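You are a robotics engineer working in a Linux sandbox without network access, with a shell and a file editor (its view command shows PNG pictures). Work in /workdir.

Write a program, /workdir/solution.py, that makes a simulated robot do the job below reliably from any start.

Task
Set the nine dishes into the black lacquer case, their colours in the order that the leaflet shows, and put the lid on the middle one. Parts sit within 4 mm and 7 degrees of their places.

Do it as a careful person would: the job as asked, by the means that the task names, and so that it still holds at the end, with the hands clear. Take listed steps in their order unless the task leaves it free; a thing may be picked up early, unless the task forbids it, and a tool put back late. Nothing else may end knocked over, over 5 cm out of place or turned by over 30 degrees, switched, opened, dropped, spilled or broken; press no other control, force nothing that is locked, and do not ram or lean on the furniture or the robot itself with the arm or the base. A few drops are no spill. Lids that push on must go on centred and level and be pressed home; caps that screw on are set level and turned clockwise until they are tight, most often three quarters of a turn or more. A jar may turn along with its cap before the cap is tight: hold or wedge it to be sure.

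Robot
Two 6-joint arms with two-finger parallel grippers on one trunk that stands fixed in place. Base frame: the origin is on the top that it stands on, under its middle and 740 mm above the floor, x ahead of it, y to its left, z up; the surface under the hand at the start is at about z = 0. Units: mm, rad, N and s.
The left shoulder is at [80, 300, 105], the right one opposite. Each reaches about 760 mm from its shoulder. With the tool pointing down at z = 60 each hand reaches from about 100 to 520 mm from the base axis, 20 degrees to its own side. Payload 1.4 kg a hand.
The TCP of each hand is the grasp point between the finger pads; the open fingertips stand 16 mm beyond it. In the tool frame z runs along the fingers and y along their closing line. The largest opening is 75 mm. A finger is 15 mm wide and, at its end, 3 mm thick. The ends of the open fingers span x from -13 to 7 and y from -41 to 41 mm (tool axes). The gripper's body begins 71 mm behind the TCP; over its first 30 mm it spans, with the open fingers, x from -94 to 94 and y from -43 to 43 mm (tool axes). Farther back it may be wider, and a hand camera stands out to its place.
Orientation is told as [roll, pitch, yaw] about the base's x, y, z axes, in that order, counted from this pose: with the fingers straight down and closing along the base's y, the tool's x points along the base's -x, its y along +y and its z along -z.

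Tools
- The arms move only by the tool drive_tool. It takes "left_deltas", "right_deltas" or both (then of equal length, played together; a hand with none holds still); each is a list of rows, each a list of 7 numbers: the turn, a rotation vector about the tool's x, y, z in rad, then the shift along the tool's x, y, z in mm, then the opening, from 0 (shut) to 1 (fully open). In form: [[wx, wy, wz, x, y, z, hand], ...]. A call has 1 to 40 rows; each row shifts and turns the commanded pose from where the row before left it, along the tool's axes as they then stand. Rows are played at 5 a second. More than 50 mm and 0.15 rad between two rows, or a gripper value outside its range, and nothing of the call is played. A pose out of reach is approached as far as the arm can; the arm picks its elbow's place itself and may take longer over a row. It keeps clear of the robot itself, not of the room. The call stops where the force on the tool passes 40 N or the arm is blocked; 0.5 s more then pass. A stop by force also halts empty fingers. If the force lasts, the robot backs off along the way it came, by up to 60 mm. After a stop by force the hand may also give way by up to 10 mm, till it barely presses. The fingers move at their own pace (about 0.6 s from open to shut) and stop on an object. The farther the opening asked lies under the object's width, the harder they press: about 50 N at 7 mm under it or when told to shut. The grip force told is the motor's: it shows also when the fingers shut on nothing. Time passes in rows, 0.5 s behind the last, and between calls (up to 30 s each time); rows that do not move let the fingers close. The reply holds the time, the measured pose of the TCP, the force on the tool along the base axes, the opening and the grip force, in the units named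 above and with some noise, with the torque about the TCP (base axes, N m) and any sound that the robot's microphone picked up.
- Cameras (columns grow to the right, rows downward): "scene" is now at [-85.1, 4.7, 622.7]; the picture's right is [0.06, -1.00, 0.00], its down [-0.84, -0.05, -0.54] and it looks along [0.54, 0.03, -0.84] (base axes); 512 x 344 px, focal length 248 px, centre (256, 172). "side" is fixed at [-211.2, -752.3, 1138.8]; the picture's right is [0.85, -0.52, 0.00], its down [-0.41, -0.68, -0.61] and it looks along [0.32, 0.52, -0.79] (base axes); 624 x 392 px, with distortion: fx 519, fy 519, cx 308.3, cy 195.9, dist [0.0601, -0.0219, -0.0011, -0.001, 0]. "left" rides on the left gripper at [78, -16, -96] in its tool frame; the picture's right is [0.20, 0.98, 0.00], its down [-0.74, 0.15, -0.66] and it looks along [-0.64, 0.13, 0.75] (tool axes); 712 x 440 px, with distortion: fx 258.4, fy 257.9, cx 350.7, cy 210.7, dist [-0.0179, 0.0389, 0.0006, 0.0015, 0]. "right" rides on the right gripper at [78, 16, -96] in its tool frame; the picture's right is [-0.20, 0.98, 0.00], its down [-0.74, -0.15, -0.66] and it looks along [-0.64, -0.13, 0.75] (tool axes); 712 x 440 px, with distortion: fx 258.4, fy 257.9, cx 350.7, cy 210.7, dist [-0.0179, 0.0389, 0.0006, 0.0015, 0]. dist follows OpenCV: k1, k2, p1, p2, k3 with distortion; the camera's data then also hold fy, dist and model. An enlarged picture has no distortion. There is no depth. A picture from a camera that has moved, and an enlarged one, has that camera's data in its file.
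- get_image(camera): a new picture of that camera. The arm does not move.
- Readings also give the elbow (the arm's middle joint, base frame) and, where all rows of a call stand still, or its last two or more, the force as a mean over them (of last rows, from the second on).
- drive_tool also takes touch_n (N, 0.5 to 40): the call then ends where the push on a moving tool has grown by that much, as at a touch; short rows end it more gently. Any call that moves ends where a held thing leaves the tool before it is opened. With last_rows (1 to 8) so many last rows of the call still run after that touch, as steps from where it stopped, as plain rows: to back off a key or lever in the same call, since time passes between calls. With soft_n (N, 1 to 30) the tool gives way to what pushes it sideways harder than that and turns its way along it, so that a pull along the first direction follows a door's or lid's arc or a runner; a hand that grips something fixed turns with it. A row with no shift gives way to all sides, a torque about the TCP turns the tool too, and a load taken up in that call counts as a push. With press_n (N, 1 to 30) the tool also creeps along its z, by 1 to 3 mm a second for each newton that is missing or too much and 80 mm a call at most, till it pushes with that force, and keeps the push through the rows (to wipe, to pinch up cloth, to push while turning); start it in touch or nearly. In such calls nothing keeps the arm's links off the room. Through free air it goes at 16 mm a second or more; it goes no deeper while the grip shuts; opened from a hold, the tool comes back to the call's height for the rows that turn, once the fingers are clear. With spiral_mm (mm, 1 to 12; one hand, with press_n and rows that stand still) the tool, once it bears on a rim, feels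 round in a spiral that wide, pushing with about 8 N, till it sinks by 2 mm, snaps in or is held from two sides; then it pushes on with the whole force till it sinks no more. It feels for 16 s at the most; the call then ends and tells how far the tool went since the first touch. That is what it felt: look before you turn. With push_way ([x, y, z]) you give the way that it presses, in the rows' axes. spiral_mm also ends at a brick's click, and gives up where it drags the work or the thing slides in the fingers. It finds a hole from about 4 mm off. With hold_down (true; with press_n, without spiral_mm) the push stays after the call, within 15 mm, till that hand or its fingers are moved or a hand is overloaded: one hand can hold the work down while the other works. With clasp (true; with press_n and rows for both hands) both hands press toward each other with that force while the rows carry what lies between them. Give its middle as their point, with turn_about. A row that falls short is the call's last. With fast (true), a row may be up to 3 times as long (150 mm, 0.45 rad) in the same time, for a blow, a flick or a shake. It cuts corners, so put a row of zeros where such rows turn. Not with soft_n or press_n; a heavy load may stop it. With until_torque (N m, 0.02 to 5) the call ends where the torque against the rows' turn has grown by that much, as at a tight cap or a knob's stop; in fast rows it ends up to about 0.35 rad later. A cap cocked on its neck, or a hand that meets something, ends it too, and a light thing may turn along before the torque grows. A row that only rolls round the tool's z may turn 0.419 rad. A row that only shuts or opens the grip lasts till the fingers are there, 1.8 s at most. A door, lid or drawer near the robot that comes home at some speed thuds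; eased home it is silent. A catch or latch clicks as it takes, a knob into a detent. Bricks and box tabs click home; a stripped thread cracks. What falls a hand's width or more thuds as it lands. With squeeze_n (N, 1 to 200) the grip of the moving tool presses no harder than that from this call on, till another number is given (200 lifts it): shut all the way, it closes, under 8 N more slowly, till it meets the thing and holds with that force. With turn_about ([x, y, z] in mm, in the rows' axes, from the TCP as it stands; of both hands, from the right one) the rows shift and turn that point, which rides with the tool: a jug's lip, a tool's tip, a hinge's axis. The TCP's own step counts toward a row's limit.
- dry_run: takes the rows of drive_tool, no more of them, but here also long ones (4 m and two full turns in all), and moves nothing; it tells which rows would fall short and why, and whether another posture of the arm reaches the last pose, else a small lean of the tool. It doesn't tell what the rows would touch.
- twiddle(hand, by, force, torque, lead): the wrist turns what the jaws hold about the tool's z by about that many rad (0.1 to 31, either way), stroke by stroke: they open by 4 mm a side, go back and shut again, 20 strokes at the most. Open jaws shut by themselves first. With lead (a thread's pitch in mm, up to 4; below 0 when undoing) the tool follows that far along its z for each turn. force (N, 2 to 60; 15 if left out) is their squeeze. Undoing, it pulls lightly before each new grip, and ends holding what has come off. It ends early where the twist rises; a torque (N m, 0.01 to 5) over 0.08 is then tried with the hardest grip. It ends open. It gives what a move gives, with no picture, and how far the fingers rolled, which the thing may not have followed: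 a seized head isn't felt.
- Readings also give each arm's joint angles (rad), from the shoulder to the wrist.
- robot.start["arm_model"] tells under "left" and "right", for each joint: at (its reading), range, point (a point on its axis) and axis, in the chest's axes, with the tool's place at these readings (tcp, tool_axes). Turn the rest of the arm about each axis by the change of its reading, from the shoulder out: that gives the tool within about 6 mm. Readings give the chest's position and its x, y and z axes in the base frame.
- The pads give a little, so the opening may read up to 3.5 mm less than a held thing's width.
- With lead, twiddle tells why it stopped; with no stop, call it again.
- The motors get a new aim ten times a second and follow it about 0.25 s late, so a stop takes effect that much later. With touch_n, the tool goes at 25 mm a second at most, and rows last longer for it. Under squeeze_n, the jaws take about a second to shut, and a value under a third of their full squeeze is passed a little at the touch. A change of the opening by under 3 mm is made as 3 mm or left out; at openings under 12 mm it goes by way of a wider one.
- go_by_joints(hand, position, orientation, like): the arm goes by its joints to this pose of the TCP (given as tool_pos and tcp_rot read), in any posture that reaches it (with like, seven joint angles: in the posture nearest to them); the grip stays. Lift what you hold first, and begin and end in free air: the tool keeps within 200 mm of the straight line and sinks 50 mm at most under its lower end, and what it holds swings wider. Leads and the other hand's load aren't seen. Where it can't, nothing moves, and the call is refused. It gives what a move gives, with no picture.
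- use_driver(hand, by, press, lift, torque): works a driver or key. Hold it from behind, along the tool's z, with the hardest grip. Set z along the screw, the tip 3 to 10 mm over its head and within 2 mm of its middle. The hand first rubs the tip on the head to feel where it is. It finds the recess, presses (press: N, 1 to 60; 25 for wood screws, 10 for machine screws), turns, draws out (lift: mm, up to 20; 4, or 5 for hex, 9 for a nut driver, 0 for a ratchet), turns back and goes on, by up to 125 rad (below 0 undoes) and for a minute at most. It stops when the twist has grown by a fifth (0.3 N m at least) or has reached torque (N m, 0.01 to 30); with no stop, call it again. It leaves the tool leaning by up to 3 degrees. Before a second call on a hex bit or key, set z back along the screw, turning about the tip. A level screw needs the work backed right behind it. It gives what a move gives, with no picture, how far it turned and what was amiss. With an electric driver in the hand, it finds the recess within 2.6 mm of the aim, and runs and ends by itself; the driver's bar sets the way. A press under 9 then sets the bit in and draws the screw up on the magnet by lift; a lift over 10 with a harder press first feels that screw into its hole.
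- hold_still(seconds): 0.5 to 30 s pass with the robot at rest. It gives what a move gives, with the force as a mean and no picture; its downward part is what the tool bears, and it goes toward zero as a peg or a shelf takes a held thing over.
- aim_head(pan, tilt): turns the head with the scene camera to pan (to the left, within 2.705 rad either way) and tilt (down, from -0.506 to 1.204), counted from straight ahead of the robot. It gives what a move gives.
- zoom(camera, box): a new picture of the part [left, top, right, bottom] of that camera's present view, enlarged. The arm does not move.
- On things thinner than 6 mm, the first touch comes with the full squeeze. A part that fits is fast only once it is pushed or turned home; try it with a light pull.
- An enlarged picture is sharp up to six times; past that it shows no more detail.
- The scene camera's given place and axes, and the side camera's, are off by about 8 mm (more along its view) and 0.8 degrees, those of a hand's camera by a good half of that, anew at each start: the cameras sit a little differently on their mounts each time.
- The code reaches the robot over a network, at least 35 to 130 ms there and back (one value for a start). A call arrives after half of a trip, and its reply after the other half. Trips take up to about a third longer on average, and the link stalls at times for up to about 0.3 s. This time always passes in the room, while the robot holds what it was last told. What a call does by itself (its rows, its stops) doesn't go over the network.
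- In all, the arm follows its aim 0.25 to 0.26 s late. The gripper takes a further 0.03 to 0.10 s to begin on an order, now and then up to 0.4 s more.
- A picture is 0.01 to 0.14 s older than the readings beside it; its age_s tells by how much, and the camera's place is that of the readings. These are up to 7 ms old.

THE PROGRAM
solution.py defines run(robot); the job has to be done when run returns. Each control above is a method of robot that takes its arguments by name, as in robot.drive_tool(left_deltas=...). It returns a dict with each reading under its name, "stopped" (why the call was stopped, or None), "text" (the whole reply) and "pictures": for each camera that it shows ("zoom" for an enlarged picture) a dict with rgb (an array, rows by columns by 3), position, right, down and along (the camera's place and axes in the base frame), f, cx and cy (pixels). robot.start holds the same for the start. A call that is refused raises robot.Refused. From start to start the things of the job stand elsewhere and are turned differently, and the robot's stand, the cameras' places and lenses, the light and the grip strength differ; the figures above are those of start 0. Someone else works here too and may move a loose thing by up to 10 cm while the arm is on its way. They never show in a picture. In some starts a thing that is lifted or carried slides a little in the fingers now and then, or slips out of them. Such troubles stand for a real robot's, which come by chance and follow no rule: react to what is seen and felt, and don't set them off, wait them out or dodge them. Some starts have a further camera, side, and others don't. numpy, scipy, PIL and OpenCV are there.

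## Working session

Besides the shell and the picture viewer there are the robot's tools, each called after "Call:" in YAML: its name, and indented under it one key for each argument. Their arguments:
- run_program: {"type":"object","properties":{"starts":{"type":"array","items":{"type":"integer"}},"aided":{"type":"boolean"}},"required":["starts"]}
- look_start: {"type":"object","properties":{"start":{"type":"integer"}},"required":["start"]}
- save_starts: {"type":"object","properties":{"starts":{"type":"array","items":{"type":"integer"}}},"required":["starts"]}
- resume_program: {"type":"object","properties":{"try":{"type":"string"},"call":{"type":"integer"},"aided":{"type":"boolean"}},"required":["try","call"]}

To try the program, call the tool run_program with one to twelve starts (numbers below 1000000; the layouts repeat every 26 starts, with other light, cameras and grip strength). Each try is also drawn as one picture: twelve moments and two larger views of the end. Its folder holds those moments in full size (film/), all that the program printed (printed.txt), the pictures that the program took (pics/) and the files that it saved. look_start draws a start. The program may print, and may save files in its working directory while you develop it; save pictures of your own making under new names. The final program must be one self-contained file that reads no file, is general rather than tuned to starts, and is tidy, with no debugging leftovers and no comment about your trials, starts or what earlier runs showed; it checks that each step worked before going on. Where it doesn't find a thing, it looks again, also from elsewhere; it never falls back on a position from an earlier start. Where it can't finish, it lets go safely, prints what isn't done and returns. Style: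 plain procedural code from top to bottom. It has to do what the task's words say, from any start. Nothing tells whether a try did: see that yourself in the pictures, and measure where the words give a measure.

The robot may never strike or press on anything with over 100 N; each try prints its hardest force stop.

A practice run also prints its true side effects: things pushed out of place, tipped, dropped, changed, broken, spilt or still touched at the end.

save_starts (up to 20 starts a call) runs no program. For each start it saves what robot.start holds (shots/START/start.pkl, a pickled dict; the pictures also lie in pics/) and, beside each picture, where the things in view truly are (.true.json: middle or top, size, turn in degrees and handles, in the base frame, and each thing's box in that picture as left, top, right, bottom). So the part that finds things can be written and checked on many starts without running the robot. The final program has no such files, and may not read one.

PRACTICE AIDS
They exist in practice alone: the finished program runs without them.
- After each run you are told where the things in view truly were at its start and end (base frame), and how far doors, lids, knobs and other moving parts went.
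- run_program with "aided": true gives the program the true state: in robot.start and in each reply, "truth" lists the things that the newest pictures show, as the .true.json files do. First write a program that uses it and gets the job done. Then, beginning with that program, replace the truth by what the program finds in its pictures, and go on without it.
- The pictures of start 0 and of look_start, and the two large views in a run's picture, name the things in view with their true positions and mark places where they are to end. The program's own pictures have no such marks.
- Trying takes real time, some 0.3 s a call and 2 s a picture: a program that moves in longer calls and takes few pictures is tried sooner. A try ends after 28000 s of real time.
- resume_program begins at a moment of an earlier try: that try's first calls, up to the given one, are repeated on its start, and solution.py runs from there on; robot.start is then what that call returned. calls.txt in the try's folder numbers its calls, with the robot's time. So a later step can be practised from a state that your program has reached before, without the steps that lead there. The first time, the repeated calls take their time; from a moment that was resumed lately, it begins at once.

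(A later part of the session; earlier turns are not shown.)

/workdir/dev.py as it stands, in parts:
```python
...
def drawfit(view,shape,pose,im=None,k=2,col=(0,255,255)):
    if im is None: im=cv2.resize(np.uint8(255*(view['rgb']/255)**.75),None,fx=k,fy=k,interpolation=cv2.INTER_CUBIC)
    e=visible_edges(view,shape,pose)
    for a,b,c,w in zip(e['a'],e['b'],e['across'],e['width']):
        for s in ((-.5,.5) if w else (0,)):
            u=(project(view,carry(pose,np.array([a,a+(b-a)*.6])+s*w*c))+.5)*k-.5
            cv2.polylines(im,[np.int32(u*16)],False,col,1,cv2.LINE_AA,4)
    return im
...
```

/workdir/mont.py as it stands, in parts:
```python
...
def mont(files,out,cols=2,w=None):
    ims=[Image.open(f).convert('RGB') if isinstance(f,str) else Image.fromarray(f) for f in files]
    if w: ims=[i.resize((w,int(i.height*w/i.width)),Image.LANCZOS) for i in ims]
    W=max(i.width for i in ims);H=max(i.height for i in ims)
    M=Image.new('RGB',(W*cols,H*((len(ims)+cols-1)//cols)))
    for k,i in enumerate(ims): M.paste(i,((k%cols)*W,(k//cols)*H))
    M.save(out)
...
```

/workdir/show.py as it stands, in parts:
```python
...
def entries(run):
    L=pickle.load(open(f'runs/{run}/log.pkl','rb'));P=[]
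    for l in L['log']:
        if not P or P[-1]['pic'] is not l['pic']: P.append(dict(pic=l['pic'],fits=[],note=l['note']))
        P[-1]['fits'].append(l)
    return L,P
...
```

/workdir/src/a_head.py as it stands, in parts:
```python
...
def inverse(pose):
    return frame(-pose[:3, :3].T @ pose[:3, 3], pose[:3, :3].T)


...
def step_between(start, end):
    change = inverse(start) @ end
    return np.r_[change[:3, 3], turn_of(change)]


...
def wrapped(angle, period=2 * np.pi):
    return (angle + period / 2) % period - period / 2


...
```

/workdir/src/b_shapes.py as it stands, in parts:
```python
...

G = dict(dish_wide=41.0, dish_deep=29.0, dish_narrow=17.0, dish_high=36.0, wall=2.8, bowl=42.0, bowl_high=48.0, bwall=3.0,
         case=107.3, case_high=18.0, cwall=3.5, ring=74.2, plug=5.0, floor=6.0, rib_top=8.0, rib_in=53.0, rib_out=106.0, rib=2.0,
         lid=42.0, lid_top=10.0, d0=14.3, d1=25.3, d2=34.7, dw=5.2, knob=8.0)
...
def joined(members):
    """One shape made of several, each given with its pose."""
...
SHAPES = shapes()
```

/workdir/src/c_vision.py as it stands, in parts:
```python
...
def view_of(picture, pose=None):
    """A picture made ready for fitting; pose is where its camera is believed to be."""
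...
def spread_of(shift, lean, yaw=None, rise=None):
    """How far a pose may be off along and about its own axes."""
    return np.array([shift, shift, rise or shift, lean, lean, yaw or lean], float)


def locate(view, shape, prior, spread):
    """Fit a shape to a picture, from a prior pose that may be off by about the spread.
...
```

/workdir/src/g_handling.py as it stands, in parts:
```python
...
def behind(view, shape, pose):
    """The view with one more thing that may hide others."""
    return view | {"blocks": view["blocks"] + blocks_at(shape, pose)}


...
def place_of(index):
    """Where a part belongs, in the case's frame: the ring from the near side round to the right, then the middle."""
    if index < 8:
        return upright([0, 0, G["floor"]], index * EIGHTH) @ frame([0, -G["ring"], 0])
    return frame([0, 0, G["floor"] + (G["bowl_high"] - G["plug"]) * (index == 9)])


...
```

View /workdir/m1.png

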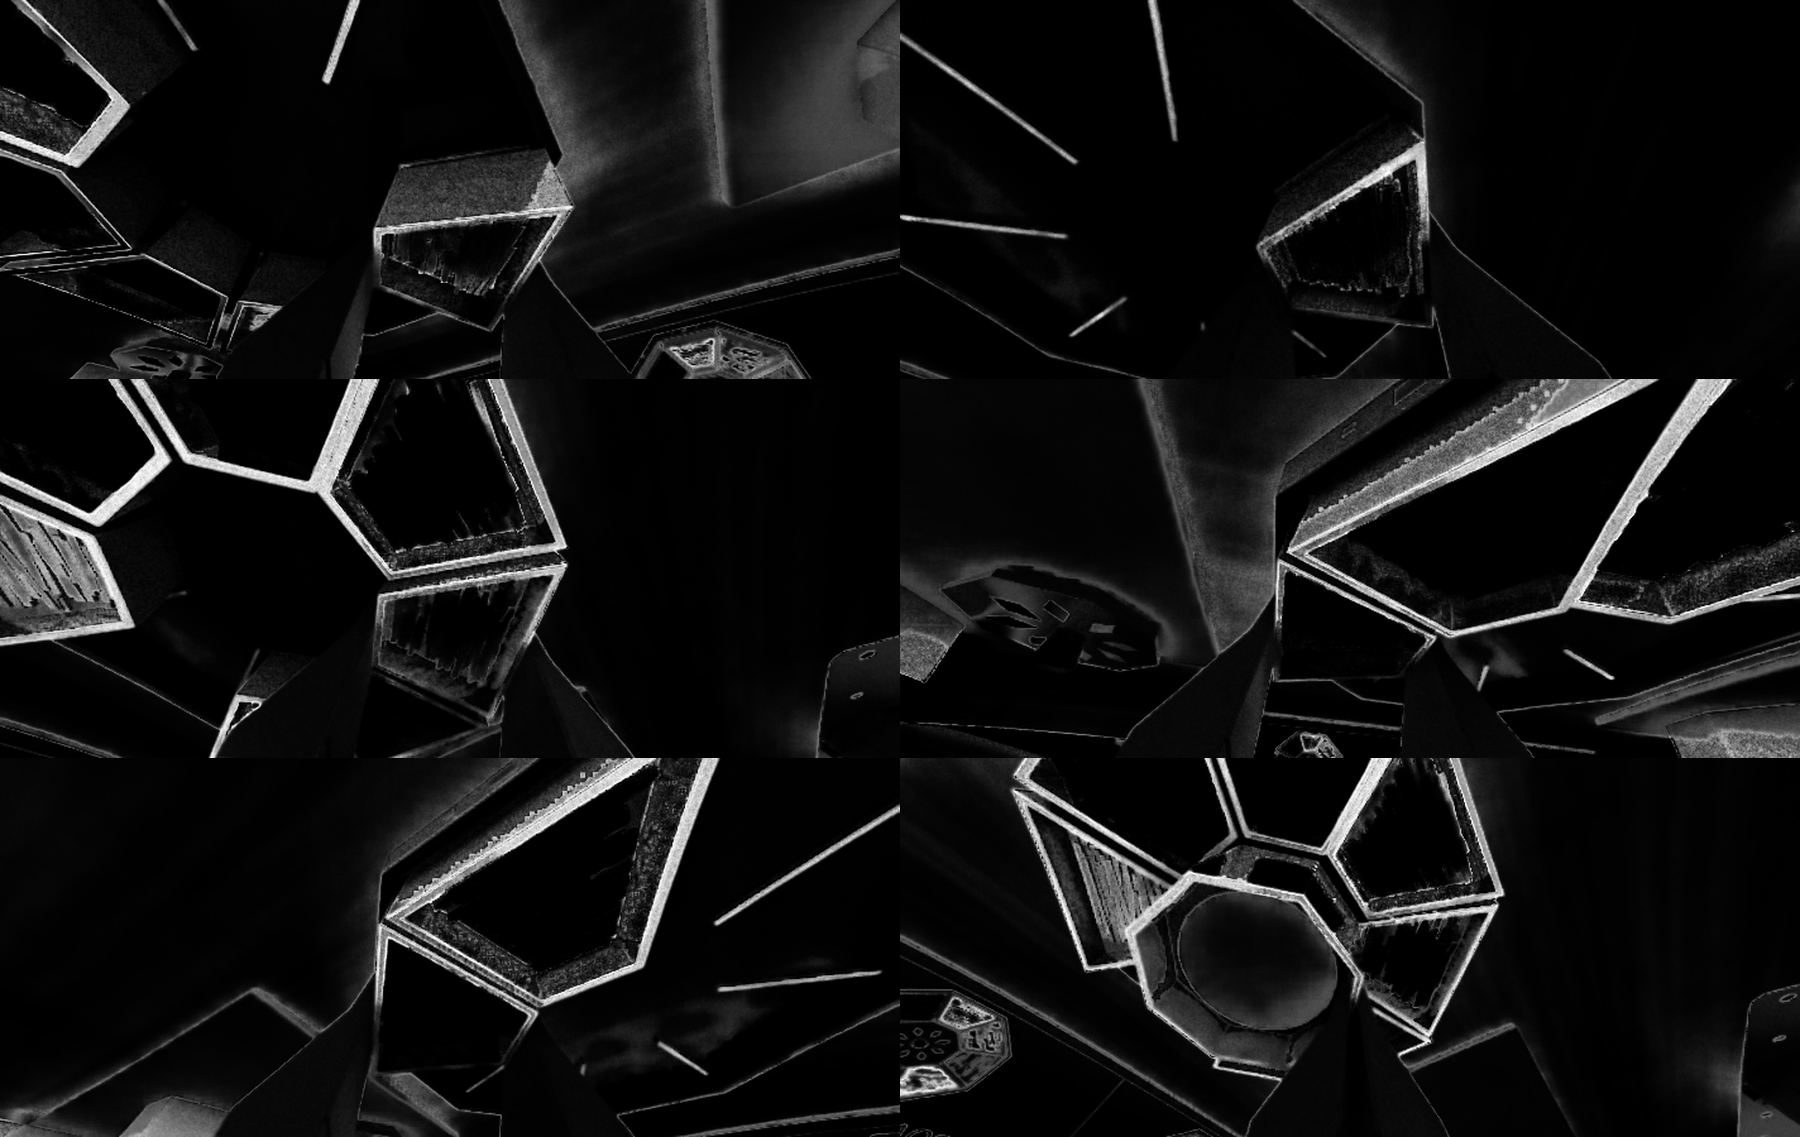

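```bash
cd /workdir && sed -i 's/case=107.3, case_high=18.0, cwall=3.5/case=107.6, case_high=18.0, cwall=4.6/; s/rib_top=8.0, rib_in=53.0, rib_out=106.0, rib=2.0/rib_top=9.0, rib_in=53.0, rib_out=106.0, rib=2.7/; s/dish_wide=41.0, dish_deep=29.0, dish_narrow=17.0/dish_wide=41.05, dish_deep=28.9, dish_narrow=17.1/' src/b_shapes.py && cat > t9.py <<'E'
from show import *
np.set_printoptions(suppress=True,linewidth=200,precision=1)
L,P=entries('009_start0')
SEQ=[(0,9,17),(1,23,33),(2,39,49),(3,55,66),(5,72,84),(6,90,105),(7,111,123),(8,128,139)]
def f6(s): return np.r_[s[:3],np.degrees(s[3:])]
seated=[];ims=[];verbose=[int(a) for a in sys.argv[1:]]
for slot,a,b in SEQ:
    while not(len(P[a]['fits'])>1 and isinstance(P[a]['fits'][-1]['shape'],dict)): a+=1
    while len(P[a-1]['fits'])>1 and isinstance(P[a-1]['fits'][-1]['shape'],dict): a-=1
    kind='ring' if slot<8 else 'bowl';sh=SHAPES[kind];comp=joined([(SHAPES['case'],np.eye(4))]+[(SHAPES['ring'],place_of(s)) for s in seated])
    l=P[a-1]['fits'][-1];v=view_of(l['pic'],l['pose']);v['blocks']=l['blocks']
    p,q,_=locate(v,sh,l['prior'],np.array([3,.5,3,.008,.05,.008]) if slot<8 else spread_of(3,.05));grip=inverse(l['pose'])@p;g0=grip
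    case=P[a]['fits'][-1]['r'][0];GS=[];CS=[];Q=[]
    for i in range(a,b+1):
        l=P[i]['fits'][0];v=view_of(l['pic'],l['pose']);v['blocks']=l['blocks'];last=i==b and slot<8
        if i==a+1: case=P[i]['fits'][-1]['prior']
        if not last: p,q,_=locate(behind(v,comp,case),sh,l['pose']@grip,np.array([1,.4,1,.006,.02,.006]) if slot<8 else spread_of(1,.02));grip=inverse(l['pose'])@p
        else: p,q,_=locate(behind(v,comp,case),sh,p,spread_of(2,.03))
        c,q2,_=locate(behind(v,sh,p),comp,case,spread_of(2,.015));d=step_between(case,c);case=c
        now=f6(step_between(place_of(slot),inverse(case)@p))
        if slot==8: now[5]=wrapped(now[5],45)
        if not last: GS.append(f6(step_between(g0,grip)))
        if i>a+1: CS.append(f6(d))
        Q.append((q,q2))
        if slot in verbose or i>=b-1: print('   ',i,L['notes'][P[i]['note']][2],'now',now,'grip',GS[-1],'dcase',f6(d),round(q,2),round(q2,2))
        if i==b: ims.append(drawfit(behind(v,sh,p),comp,case,drawfit(behind(v,comp,case),sh,p),col=(0,255,0))[:600])
    print(slot,'grip mean',np.mean(GS,0),'sd',np.std(GS,0),'case step rms',np.sqrt(np.mean(np.square(CS),0)),'q',np.min(Q,0).round(2).tolist())
    seated.append(slot)
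mont(ims,'m1.png',2,980)
E
python3 t9.py 7
```

```text
    16 -3 now [-1.1 -0.3 -0.2 -0.8  2.9 -1. ] grip [ 0.2 -0.1 -0.1  0.   1.1 -0.4] dcase [ 0.3 -0.2  0.3  0.1 -0.   0. ] 0.56 0.86
    17 0 now [-0.5 -0.5 -1.6  0.1  3.2 -0.9] grip [ 0.2 -0.1 -0.1  0.   1.1 -0.4] dcase [ 1.4 -0.2  0.8 -0.  -0.2  0. ] 0.86 0.88
0 grip mean [ 0.1 -0.1  0.3 -0.   1.3 -0.3] sd [0.1 0.  0.2 0.  0.1 0.1] case step rms [1.1 0.7 0.7 0.2 0.1 0.1] q [0.51, 0.86]
    32 -3 now [ 0.  -0.7 -0.5 -0.4 -1.3  0.2] grip [-0.1  0.1 -0.6  0.2  0.   0. ] dcase [ 0.3 -1.3 -1.7 -0.5 -0.3 -0.1] 0.57 0.92
    33 0 now [-1.6 -0.2  0.2  0.6 -0.2  0.4] grip [-0.1  0.1 -0.6  0.2  0.   0. ] dcase [ 0.7  0.3  1.1  0.3  0.  -0.1] 0.91 0.94
1 grip mean [-0.1  0.  -0.6  0.1 -0.1  0. ] sd [0.1 0.  0.2 0.1 0.2 0. ] case step rms [0.7 0.9 1.  0.2 0.2 0.2] q [0.57, 0.89]
    48 -3 now [ 2.9 -0.9 -1.6  0.2 -1.5  0.8] grip [-1.   0.1  0.2  0.2  0.7 -0. ] dcase [-0.3 -0.1 -0.1 -0.   0.2 -0.1] 0.63 0.84
    49 0 now [ 1.3 -0.6 -2.2  1.  -0.2  0.9] grip [-1.   0.1  0.2  0.2  0.7 -0. ] dcase [ 1.   0.3 -0.3  0.  -0.2  0.2] 0.91 0.89
2 grip mean [-0.7 -0.  -0.   0.1  0.6  0. ] sd [0.2 0.  0.1 0.1 0.1 0. ] case step rms [0.7 0.8 0.8 0.2 0.3 0.4] q [0.63, 0.82]
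    65 -3 now [ 1.9 -0.9 -1.   0.9 -0.5  0.8] grip [-2.1 -0.1 -0.6  0.3  1.4  0.1] dcase [ 0.3  0.5 -0.8 -0.1 -0.2 -0.1] 0.57 0.88
    66 0 now [ 0.8 -1.1 -0.9  0.5 -0.1  0.5] grip [-2.1 -0.1 -0.6  0.3  1.4  0.1] dcase [-0.4  0.1  0.1  0.3  0.1  0. ] 0.91 0.95
3 grip mean [-1.5 -0.1 -0.4  0.3  0.9  0.2] sd [0.7 0.1 0.4 0.1 0.7 0.1] case step rms [0.4 0.5 0.7 0.1 0.1 0.1] q [0.55, 0.86]
    83 -3 now [ 2.9 -1.7  4.1  0.7 -0.2 -0.4] grip [ 0.3 -0.2 -0.1  0.3  0.  -0.2] dcase [-0.4  0.1 -0.  -0.1  0.8  0.3] 0.69 0.64
    84 0 now [ 6.8  0.8  0.5  0.7 -1.7 -0.9] grip [ 0.3 -0.2 -0.1  0.3  0.  -0.2] dcase [ 0.5  0.5  2.6 -0.7  0.3 -0.5] 0.72 0.88
5 grip mean [ 0.2 -0.2 -0.1  0.2  0.6 -0.1] sd [0.1 0.  0.  0.1 0.2 0.1] case step rms [0.6 0.4 1.  0.5 0.4 0.3] q [0.68, 0.64]
    104 -3 now [ 1.9 -3.3  8.2 -3.9  0.5  3.2] grip [ 1.6 -0.1  0.  -0.  -0.6  0.1] dcase [-0.4 -0.6 -0.1 -0.1 -0.1 -0.1] 0.67 0.74
    105 0 now [ 3.2  0.3  2.9 -4.2 -0.7  2.1] grip [ 1.6 -0.1  0.  -0.  -0.6  0.1] dcase [ 0.3  0.2  1.  -0.2  0.4 -0.1] 0.83 0.87
6 grip mean [ 1.4 -0.1 -0.  -0.  -0.5  0.1] sd [0.4 0.  0.1 0.1 0.3 0.1] case step rms [0.6 0.8 0.5 0.3 0.2 0.2] q [0.66, 0.74]
    110 43 now [ 2.6  0.9 61.  -0.   0.4 -0. ] grip [ 0.  -0.   0.  -0.   0.2 -0. ] dcase [-0.8  1.3 -2.1 -0.2  0.9  0.3] 0.67 0.88
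    111 43 now [ 2.4 -1.6 42.9  1.1 -0.7 -0.7] grip [ 0.1  0.   0.1 -0.   0.2 -0. ] dcase [-0.9  3.3 -1.  -0.2  1.   0.5] 0.63 0.84
    112 43 now [ 1.6 -1.5 40.9  0.3 -1.1 -0.2] grip [ 0.1  0.   0.1 -0.   0.2 -0. ] dcase [-0.9 -0.7 -0.2 -0.2  0.3  0.1] 0.62 0.82
    113 43 now [ 0.9 -1.  41.2  0.2 -0.9 -0.2] grip [ 0.1  0.   0.1  0.   0.2 -0. ] dcase [-0.1  0.4 -0.3  0.1 -0.   0. ] 0.68 0.85
    114 19 now [-0.4 -1.1 18.5 -0.7 -0.5 -0. ] grip [ 0.   0.   0.   0.   0.2 -0. ] dcase [ 1.2  0.2 -0.3  0.2 -0.8  0. ] 0.63 0.82
    115 19 now [-0.3 -1.3 18.1 -1.1 -0.4  0. ] grip [ 0.   0.   0.1  0.   0.3 -0. ] dcase [ 0.9 -1.7  0.   0.1 -0.  -0.3] 0.65 0.82
    116 19 now [ 1.1  0.8 20.2 -1.2 -0.2  0.3] grip [ 0.   0.   0.1  0.   0.3 -0. ] dcase [ 0.  -0.5 -0.4 -0.1 -0.3 -0.4] 0.64 0.8
    117 6 now [ 2.8  3.1  8.4 -0.4  0.2  0.8] grip [-0.   0.   0.1  0.   0.3 -0. ] dcase [-0.2 -0.   0.8 -0.1 -0.3 -0.6] 0.59 0.74
    118 6 now [ 4.6  1.7  6.9 -0.7 -0.5  1.1] grip [ 0.1 -0.  -0.1  0.   0.2 -0. ] dcase [-1.9  0.7 -0.2 -0.3  0.2  0.3] 0.58 0.73
    119 6 now [ 4.9  1.6  7.2 -0.7 -1.5  1.3] grip [ 0.1 -0.1 -0.1  0.   0.1 -0. ] dcase [ 0.1 -0.  -0.   0.   0.1 -0.1] 0.62 0.75
    120 6 now [ 5.5  1.5  7.6 -1.5 -2.4  1.9] grip [ 0.  -0.1 -0.2 -0.   0.2 -0. ] dcase [-0.4  0.4  0.3  0.1  0.2  0.1] 0.67 0.78
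    121 6 now [ 5.3  1.4  7.6 -2.4 -3.   2.5] grip [-0.  -0.1 -0.2 -0.   0.2 -0. ] dcase [ 0.3 -0.4  0.3 -0.2  0.  -0.1] 0.62 0.74
    122 -3 now [ 5.5  4.1  6.8 -1.8 -3.5  1.9] grip [-0.2 -0.   0.1 -0.1  0.5 -0.1] dcase [ 0.2  0.8 -1.2  0.2  0.3  0.5] 0.66 0.74
    123 0 now [ 6.   4.   1.5  0.5 -2.8  2. ] grip [-0.2 -0.   0.1 -0.1  0.5 -0.1] dcase [-0.8 -0.4  1.5 -0.2  0.4 -0.1] 0.91 0.87
7 grip mean [ 0.  -0.   0.   0.   0.2 -0. ] sd [0.1 0.  0.1 0.  0.1 0. ] case step rms [0.8 0.7 0.6 0.2 0.3 0.3] q [0.58, 0.73]
    138 -3 now [ 2.9  0.6 31.3 -3.  -1.4 -1. ] grip [-1.8  3.1  5.   3.6  0.5 -0.7] dcase [-0.1  0.3 -0.1 -0.2  0.1  0. ] 0.54 0.71
    139 -3 now [ 4.  -0.1 33.  -3.7  0.5 -0.9] grip [-1.5  2.3  4.6  5.   0.7 -0.7] dcase [ 0.9 -1.1  1.1 -0.1 -0.3 -0. ] 0.53 0.75
8 grip mean [-0.8  1.2  1.3  1.7  0.5 -0.6] sd [0.5 1.1 2.2 1.6 0.4 0.2] case step rms [0.8 1.2 1.6 0.5 0.7 0.4] q [0.53, 0.7]
```

View /workdir/m1.png

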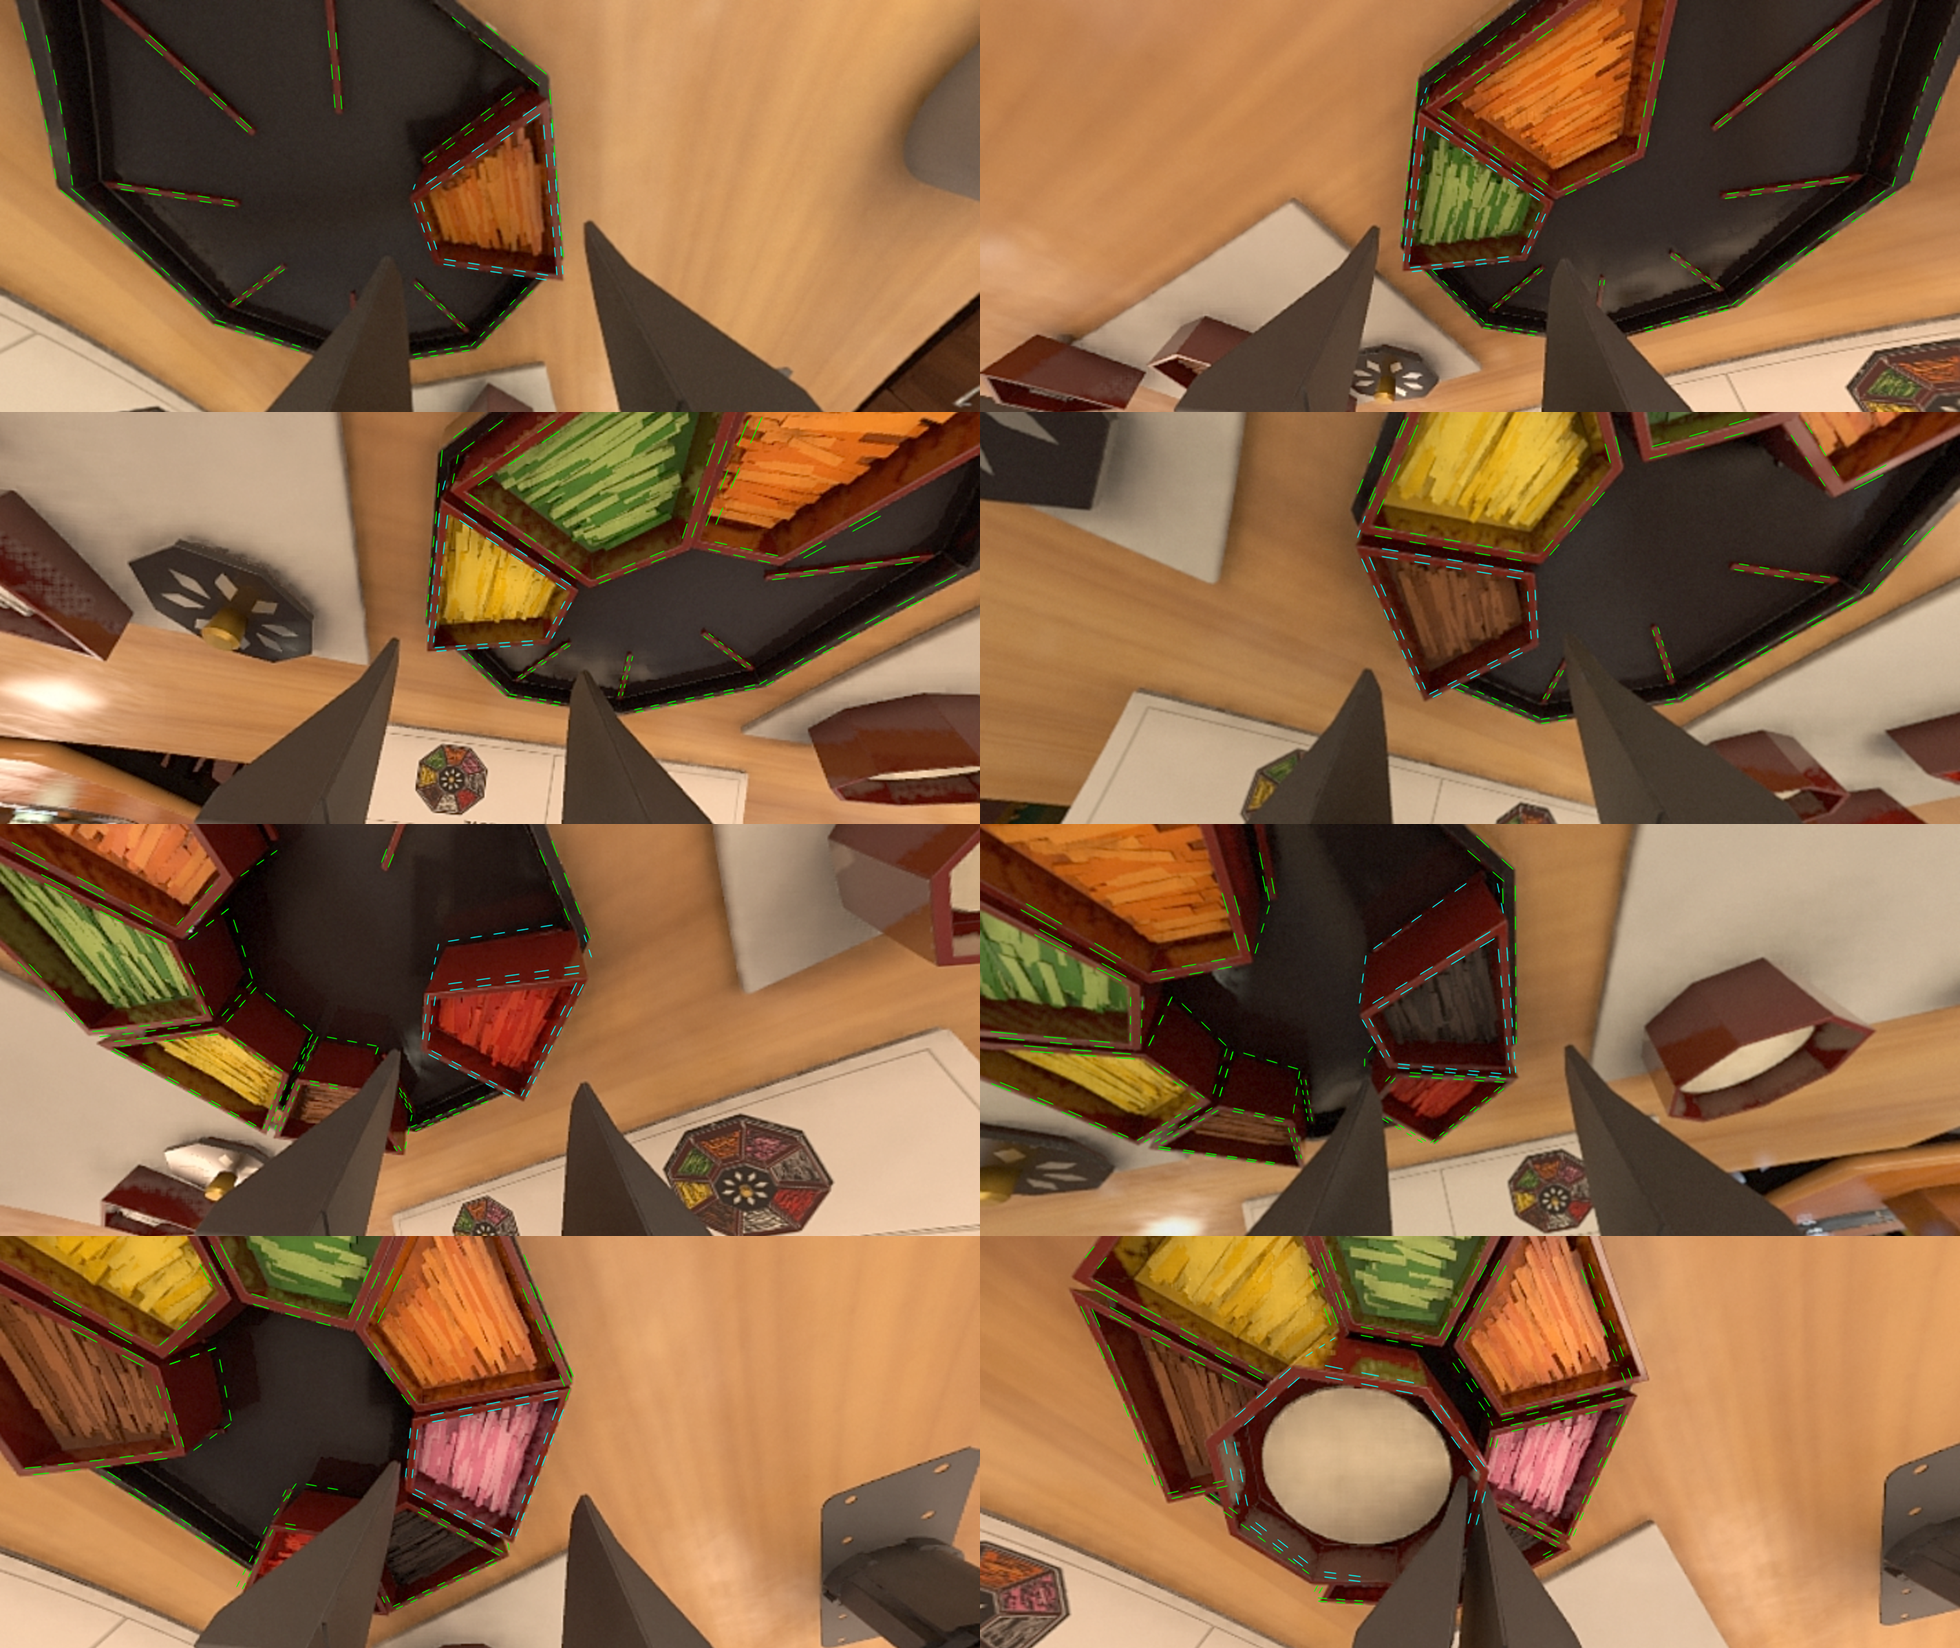

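```bash
cd /workdir; ls; wc -l src/*; cat src/a_head.py src/b_shapes.py
```

```text
V.pkl
build.sh
bundle.py
cal.py
cal2.py
dev.py
devlog.py
exp2.py
exp3.py
exp4.py
exp5.py
fing.py
geo.py
kin.py
lay.py
m1.png
m2.png
m3.png
mont.py
pics
plotlay.py
runs
shots
show.py
solution.py
src
start0
t1.py
t2.py
t3.py
t4.py
t5.py
t6.py
t7.py
t8.py
t9.py
   74 src/a_head.py
  139 src/b_shapes.py
  209 src/c_vision.py
   79 src/d_kin.py
  134 src/e_motion.py
  148 src/g_handling.py
  783 total
"""Set nine dishes into the lacquer case as the leaflet shows, and put the lid on the middle one.

Poses are 4 x 4 matrices, lengths are in mm and angles in rad. A thing's own frame stands on the
middle of its underside; a ring dish's y axis points at its narrow end.
"""
import cv2
import numpy as np
from scipy.ndimage import gaussian_filter1d, maximum_filter
from scipy.optimize import linear_sum_assignment
from scipy.spatial import ConvexHull
from scipy.spatial.transform import Rotation

UP = np.array([0.0, 0.0, 1.0])
EIGHTH = np.pi / 4


# ---------------------------------------------------------------- poses

def turn(vector):
    """The rotation matrix of a rotation vector."""
    return cv2.Rodrigues(np.asarray(vector, float))[0]


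def turn_of(matrix):
    """The rotation vector of a rotation matrix or pose."""
    return Rotation.from_matrix(matrix[:3, :3]).as_rotvec()


def frame(place=(0, 0, 0), axes=None):
    pose = np.eye(4)
    pose[:3, 3] = place
    if axes is not None:
        pose[:3, :3] = axes
    return pose


def upright(place, yaw):
    return frame(place, turn([0, 0, yaw]))


def inverse(pose):
    return frame(-pose[:3, :3].T @ pose[:3, 3], pose[:3, :3].T)


def carry(pose, points):
    return np.asarray(points) @ pose[:3, :3].T + pose[:3, 3]


def nudged(pose, step):
    """The pose after a shift and a turn along its own axes."""
    return pose @ frame(step[:3], turn(step[3:]))


def step_between(start, end):
    change = inverse(start) @ end
    return np.r_[change[:3, 3], turn_of(change)]


def yaw_of(pose):
    return np.arctan2(pose[1, 0] - pose[0, 1], pose[0, 0] + pose[1, 1])


def lean_of(pose):
    return np.arccos(np.clip(pose[2, 2], -1, 1))


def wrapped(angle, period=2 * np.pi):
    return (angle + period / 2) % period - period / 2


def unit(vector):
    return vector / (np.linalg.norm(vector, axis=-1, keepdims=True) + 1e-12)


# ---------------------------------------------------------------- the shapes of the things

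G = dict(dish_wide=41.05, dish_deep=28.9, dish_narrow=17.1, dish_high=36.0, wall=2.8, bowl=42.0, bowl_high=48.0, bwall=3.0,
         case=107.6, case_high=18.0, cwall=4.6, ring=74.2, plug=5.0, floor=6.0, rib_top=9.0, rib_in=53.0, rib_out=106.0, rib=2.7,
         lid=42.0, lid_top=10.0, d0=14.3, d1=25.3, d2=34.7, dw=5.2, knob=8.0)
FINGER = {"toe": [6, 0, 16], "tip": [5.9, 2.8, 16], "knee": [6.1, 7.5, -11.1], "shoulder": [6.2, 25.7, -55],
          "heel": [-6.5, 0, 15.9], "back": [-45.2, 0, -36.2], "root": [6, 0, -66], "hip": [-58, 25, -55]}
EDGE_NOISE = 0.6


def octagon(apothem):
    angles = EIGHTH * (np.arange(8) + 0.5)
    return apothem / np.cos(EIGHTH / 2) * np.c_[np.cos(angles), np.sin(angles)]


def at_height(outline, z):
    return np.c_[outline, np.full(len(outline), z)]


def sides_of(outline):
    """The ends and the outward normal of each side of a level, anticlockwise outline."""
    return [(a, b, unit(np.cross(b - a, UP))) for a, b in zip(outline, np.roll(outline, -1, 0))]


def inset(outline, by):
    normals = np.array([normal[:2] for _, _, normal in sides_of(at_height(outline, 0))])
    both = normals + np.roll(normals, 1, 0)
    return outline - by * both / (both * normals).sum(1, keepdims=True)


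def prism(outline, low, high):
    return np.r_[at_height(outline, low), at_height(outline, high)]


def planes_of(points):
    return np.unique(ConvexHull(points).equations.round(6), axis=0)


def blocks_at(shape, pose):
    return [planes @ inverse(pose) for planes in shape["blocks"]]


def edge(a, b, across, face=UP, width=0.0, light=0, weight=1.0, piece=11.0):
    """An edge cut into pieces. It borders the face that lies across from it and looks along face.

    With a width it is the middle of a band of red lacquer; else light tells whether the face is
    lighter (1) or darker (-1) than what lies beside it.
    """
    count = max(1, round(np.linalg.norm(b - a) / piece))
    return [{"a": a + (b - a) * (k + 0.1) / count, "b": a + (b - a) * (k + 0.9) / count, "across": across,
             "face": face, "width": width, "light": light, "weight": weight} for k in range(count)]


def shape_of(pieces, solids, hull):
    """Edges to fit, blocks that hide edges, and the corners of the hull."""
    return {"edges": {key: np.array([piece[key] for piece in pieces], float) for key in pieces[0]},
            "blocks": [planes_of(solid) for solid in solids], "hull": hull}


def dish_shape(outline, height, wall):
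    pieces = []
    for a, b, out in sides_of(at_height(inset(outline, wall / 2), height)):
        pieces += edge(a + 2 * unit(b - a), b - 2 * unit(b - a), -out, width=wall)
    for a, b, out in sides_of(at_height(outline, 0)):
        pieces += edge(a, b, UP, out, weight=0.25)
        pieces += edge(a, a + height * UP, unit(b - a), out, weight=0.2)
        pieces += edge(b, b + height * UP, unit(a - b), out, weight=0.2)
    return shape_of(pieces, [prism(inset(outline, 0.4), 0.4, height - 0.4)], prism(outline, 0, height))


def case_shape():
    pieces, walls = [], []
    for a, b, out in sides_of(at_height(octagon(G["case"]), G["case_high"])):
        pieces += edge(a, b, -out, light=-1, weight=0.7)
        pieces += edge(a - G["cwall"] * out, b - G["cwall"] * out, out, weight=0.2)
        top = np.array([a - 0.4 * out, b - 0.4 * out, a - 4 * out, b - 4 * out])
        walls.append(prism(top[:, :2], 0, G["case_high"] - 0.4))
    for along in unit(at_height(octagon(1), 0)):
        inner, outer = (along * G[key] + UP * G["rib_top"] for key in ("rib_in", "rib_out"))
        aside = np.cross(UP, along)
        pieces += edge(inner, outer, aside, width=G["rib"])
    return shape_of(pieces, walls, prism(octagon(G["case"]), 0, G["case_high"]))


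def lid_shape():
    pieces = []
    for a, b, out in sides_of(at_height(octagon(G["lid"]), G["lid_top"])):
        pieces += edge(a, b, -out, light=-1)
    for _, _, along in sides_of(at_height(octagon(1), 0)):
        aside = np.cross(UP, along) * G["dw"]
        inlay = np.array([along * G["d0"], along * G["d1"] - aside, along * G["d2"], along * G["d1"] + aside])
        for a, b, out in sides_of(inlay + UP * G["lid_top"]):
            pieces += edge(a, b, -out, light=1, weight=0.6)
    return shape_of(pieces, [prism(octagon(G["knob"] + 1), G["lid_top"], 32)], prism(octagon(G["lid"]), 0, G["lid_top"]))


def finger_corners(sign, opening):
    """The corners of one finger in the tool frame."""
    return {name: np.array([x, sign * (y + opening / 2), z]) for name, (x, y, z) in FINGER.items()}


def fingers_shape(opening):
    """Both fingers as the hand's camera sees them."""
    pieces, solids = [], []
    for sign in (-1, 1):
        at = finger_corners(sign, opening)
        inward, ahead = np.array([0, -sign, 0]), np.array([1.0, 0, 0])
        pieces += edge(at["tip"], at["knee"], inward, ahead, piece=5.0)
        pieces += edge(at["knee"], at["shoulder"], inward, ahead, weight=0.5)
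        pieces += edge(at["heel"], at["back"], ahead, inward, weight=0.5)
        pieces += edge(at["toe"], at["heel"], -UP, inward, piece=4.0)
        pieces += edge(at["toe"], at["tip"], -UP, ahead, weight=2.0)
        solids += [np.array(list(at.values()))]
    return shape_of(pieces, [], np.concatenate(solids)) | {"solids": solids}


def joined(members):
    """One shape made of several, each given with its pose."""
    edges = {key: np.concatenate([carry(pose, shape["edges"][key]) if key in "ab" else
                                  shape["edges"][key] @ pose[:3, :3].T if key in ("across", "face") else
                                  shape["edges"][key] for shape, pose in members]) for key in members[0][0]["edges"]}
    return {"edges": edges, "blocks": [block for shape, pose in members for block in blocks_at(shape, pose)],
            "hull": np.concatenate([carry(pose, shape["hull"]) for shape, pose in members])}


def ring_outline():
    return np.array([[-G["dish_wide"], -G["dish_deep"]], [G["dish_wide"], -G["dish_deep"]],
                     [G["dish_narrow"], G["dish_deep"]], [-G["dish_narrow"], G["dish_deep"]]])


def shapes():
    return {"ring": dish_shape(ring_outline(), G["dish_high"], G["wall"]),
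            "bowl": dish_shape(octagon(G["bowl"]), G["bowl_high"], G["bwall"]), "case": case_shape(), "lid": lid_shape()}



SHAPES = shapes()
```

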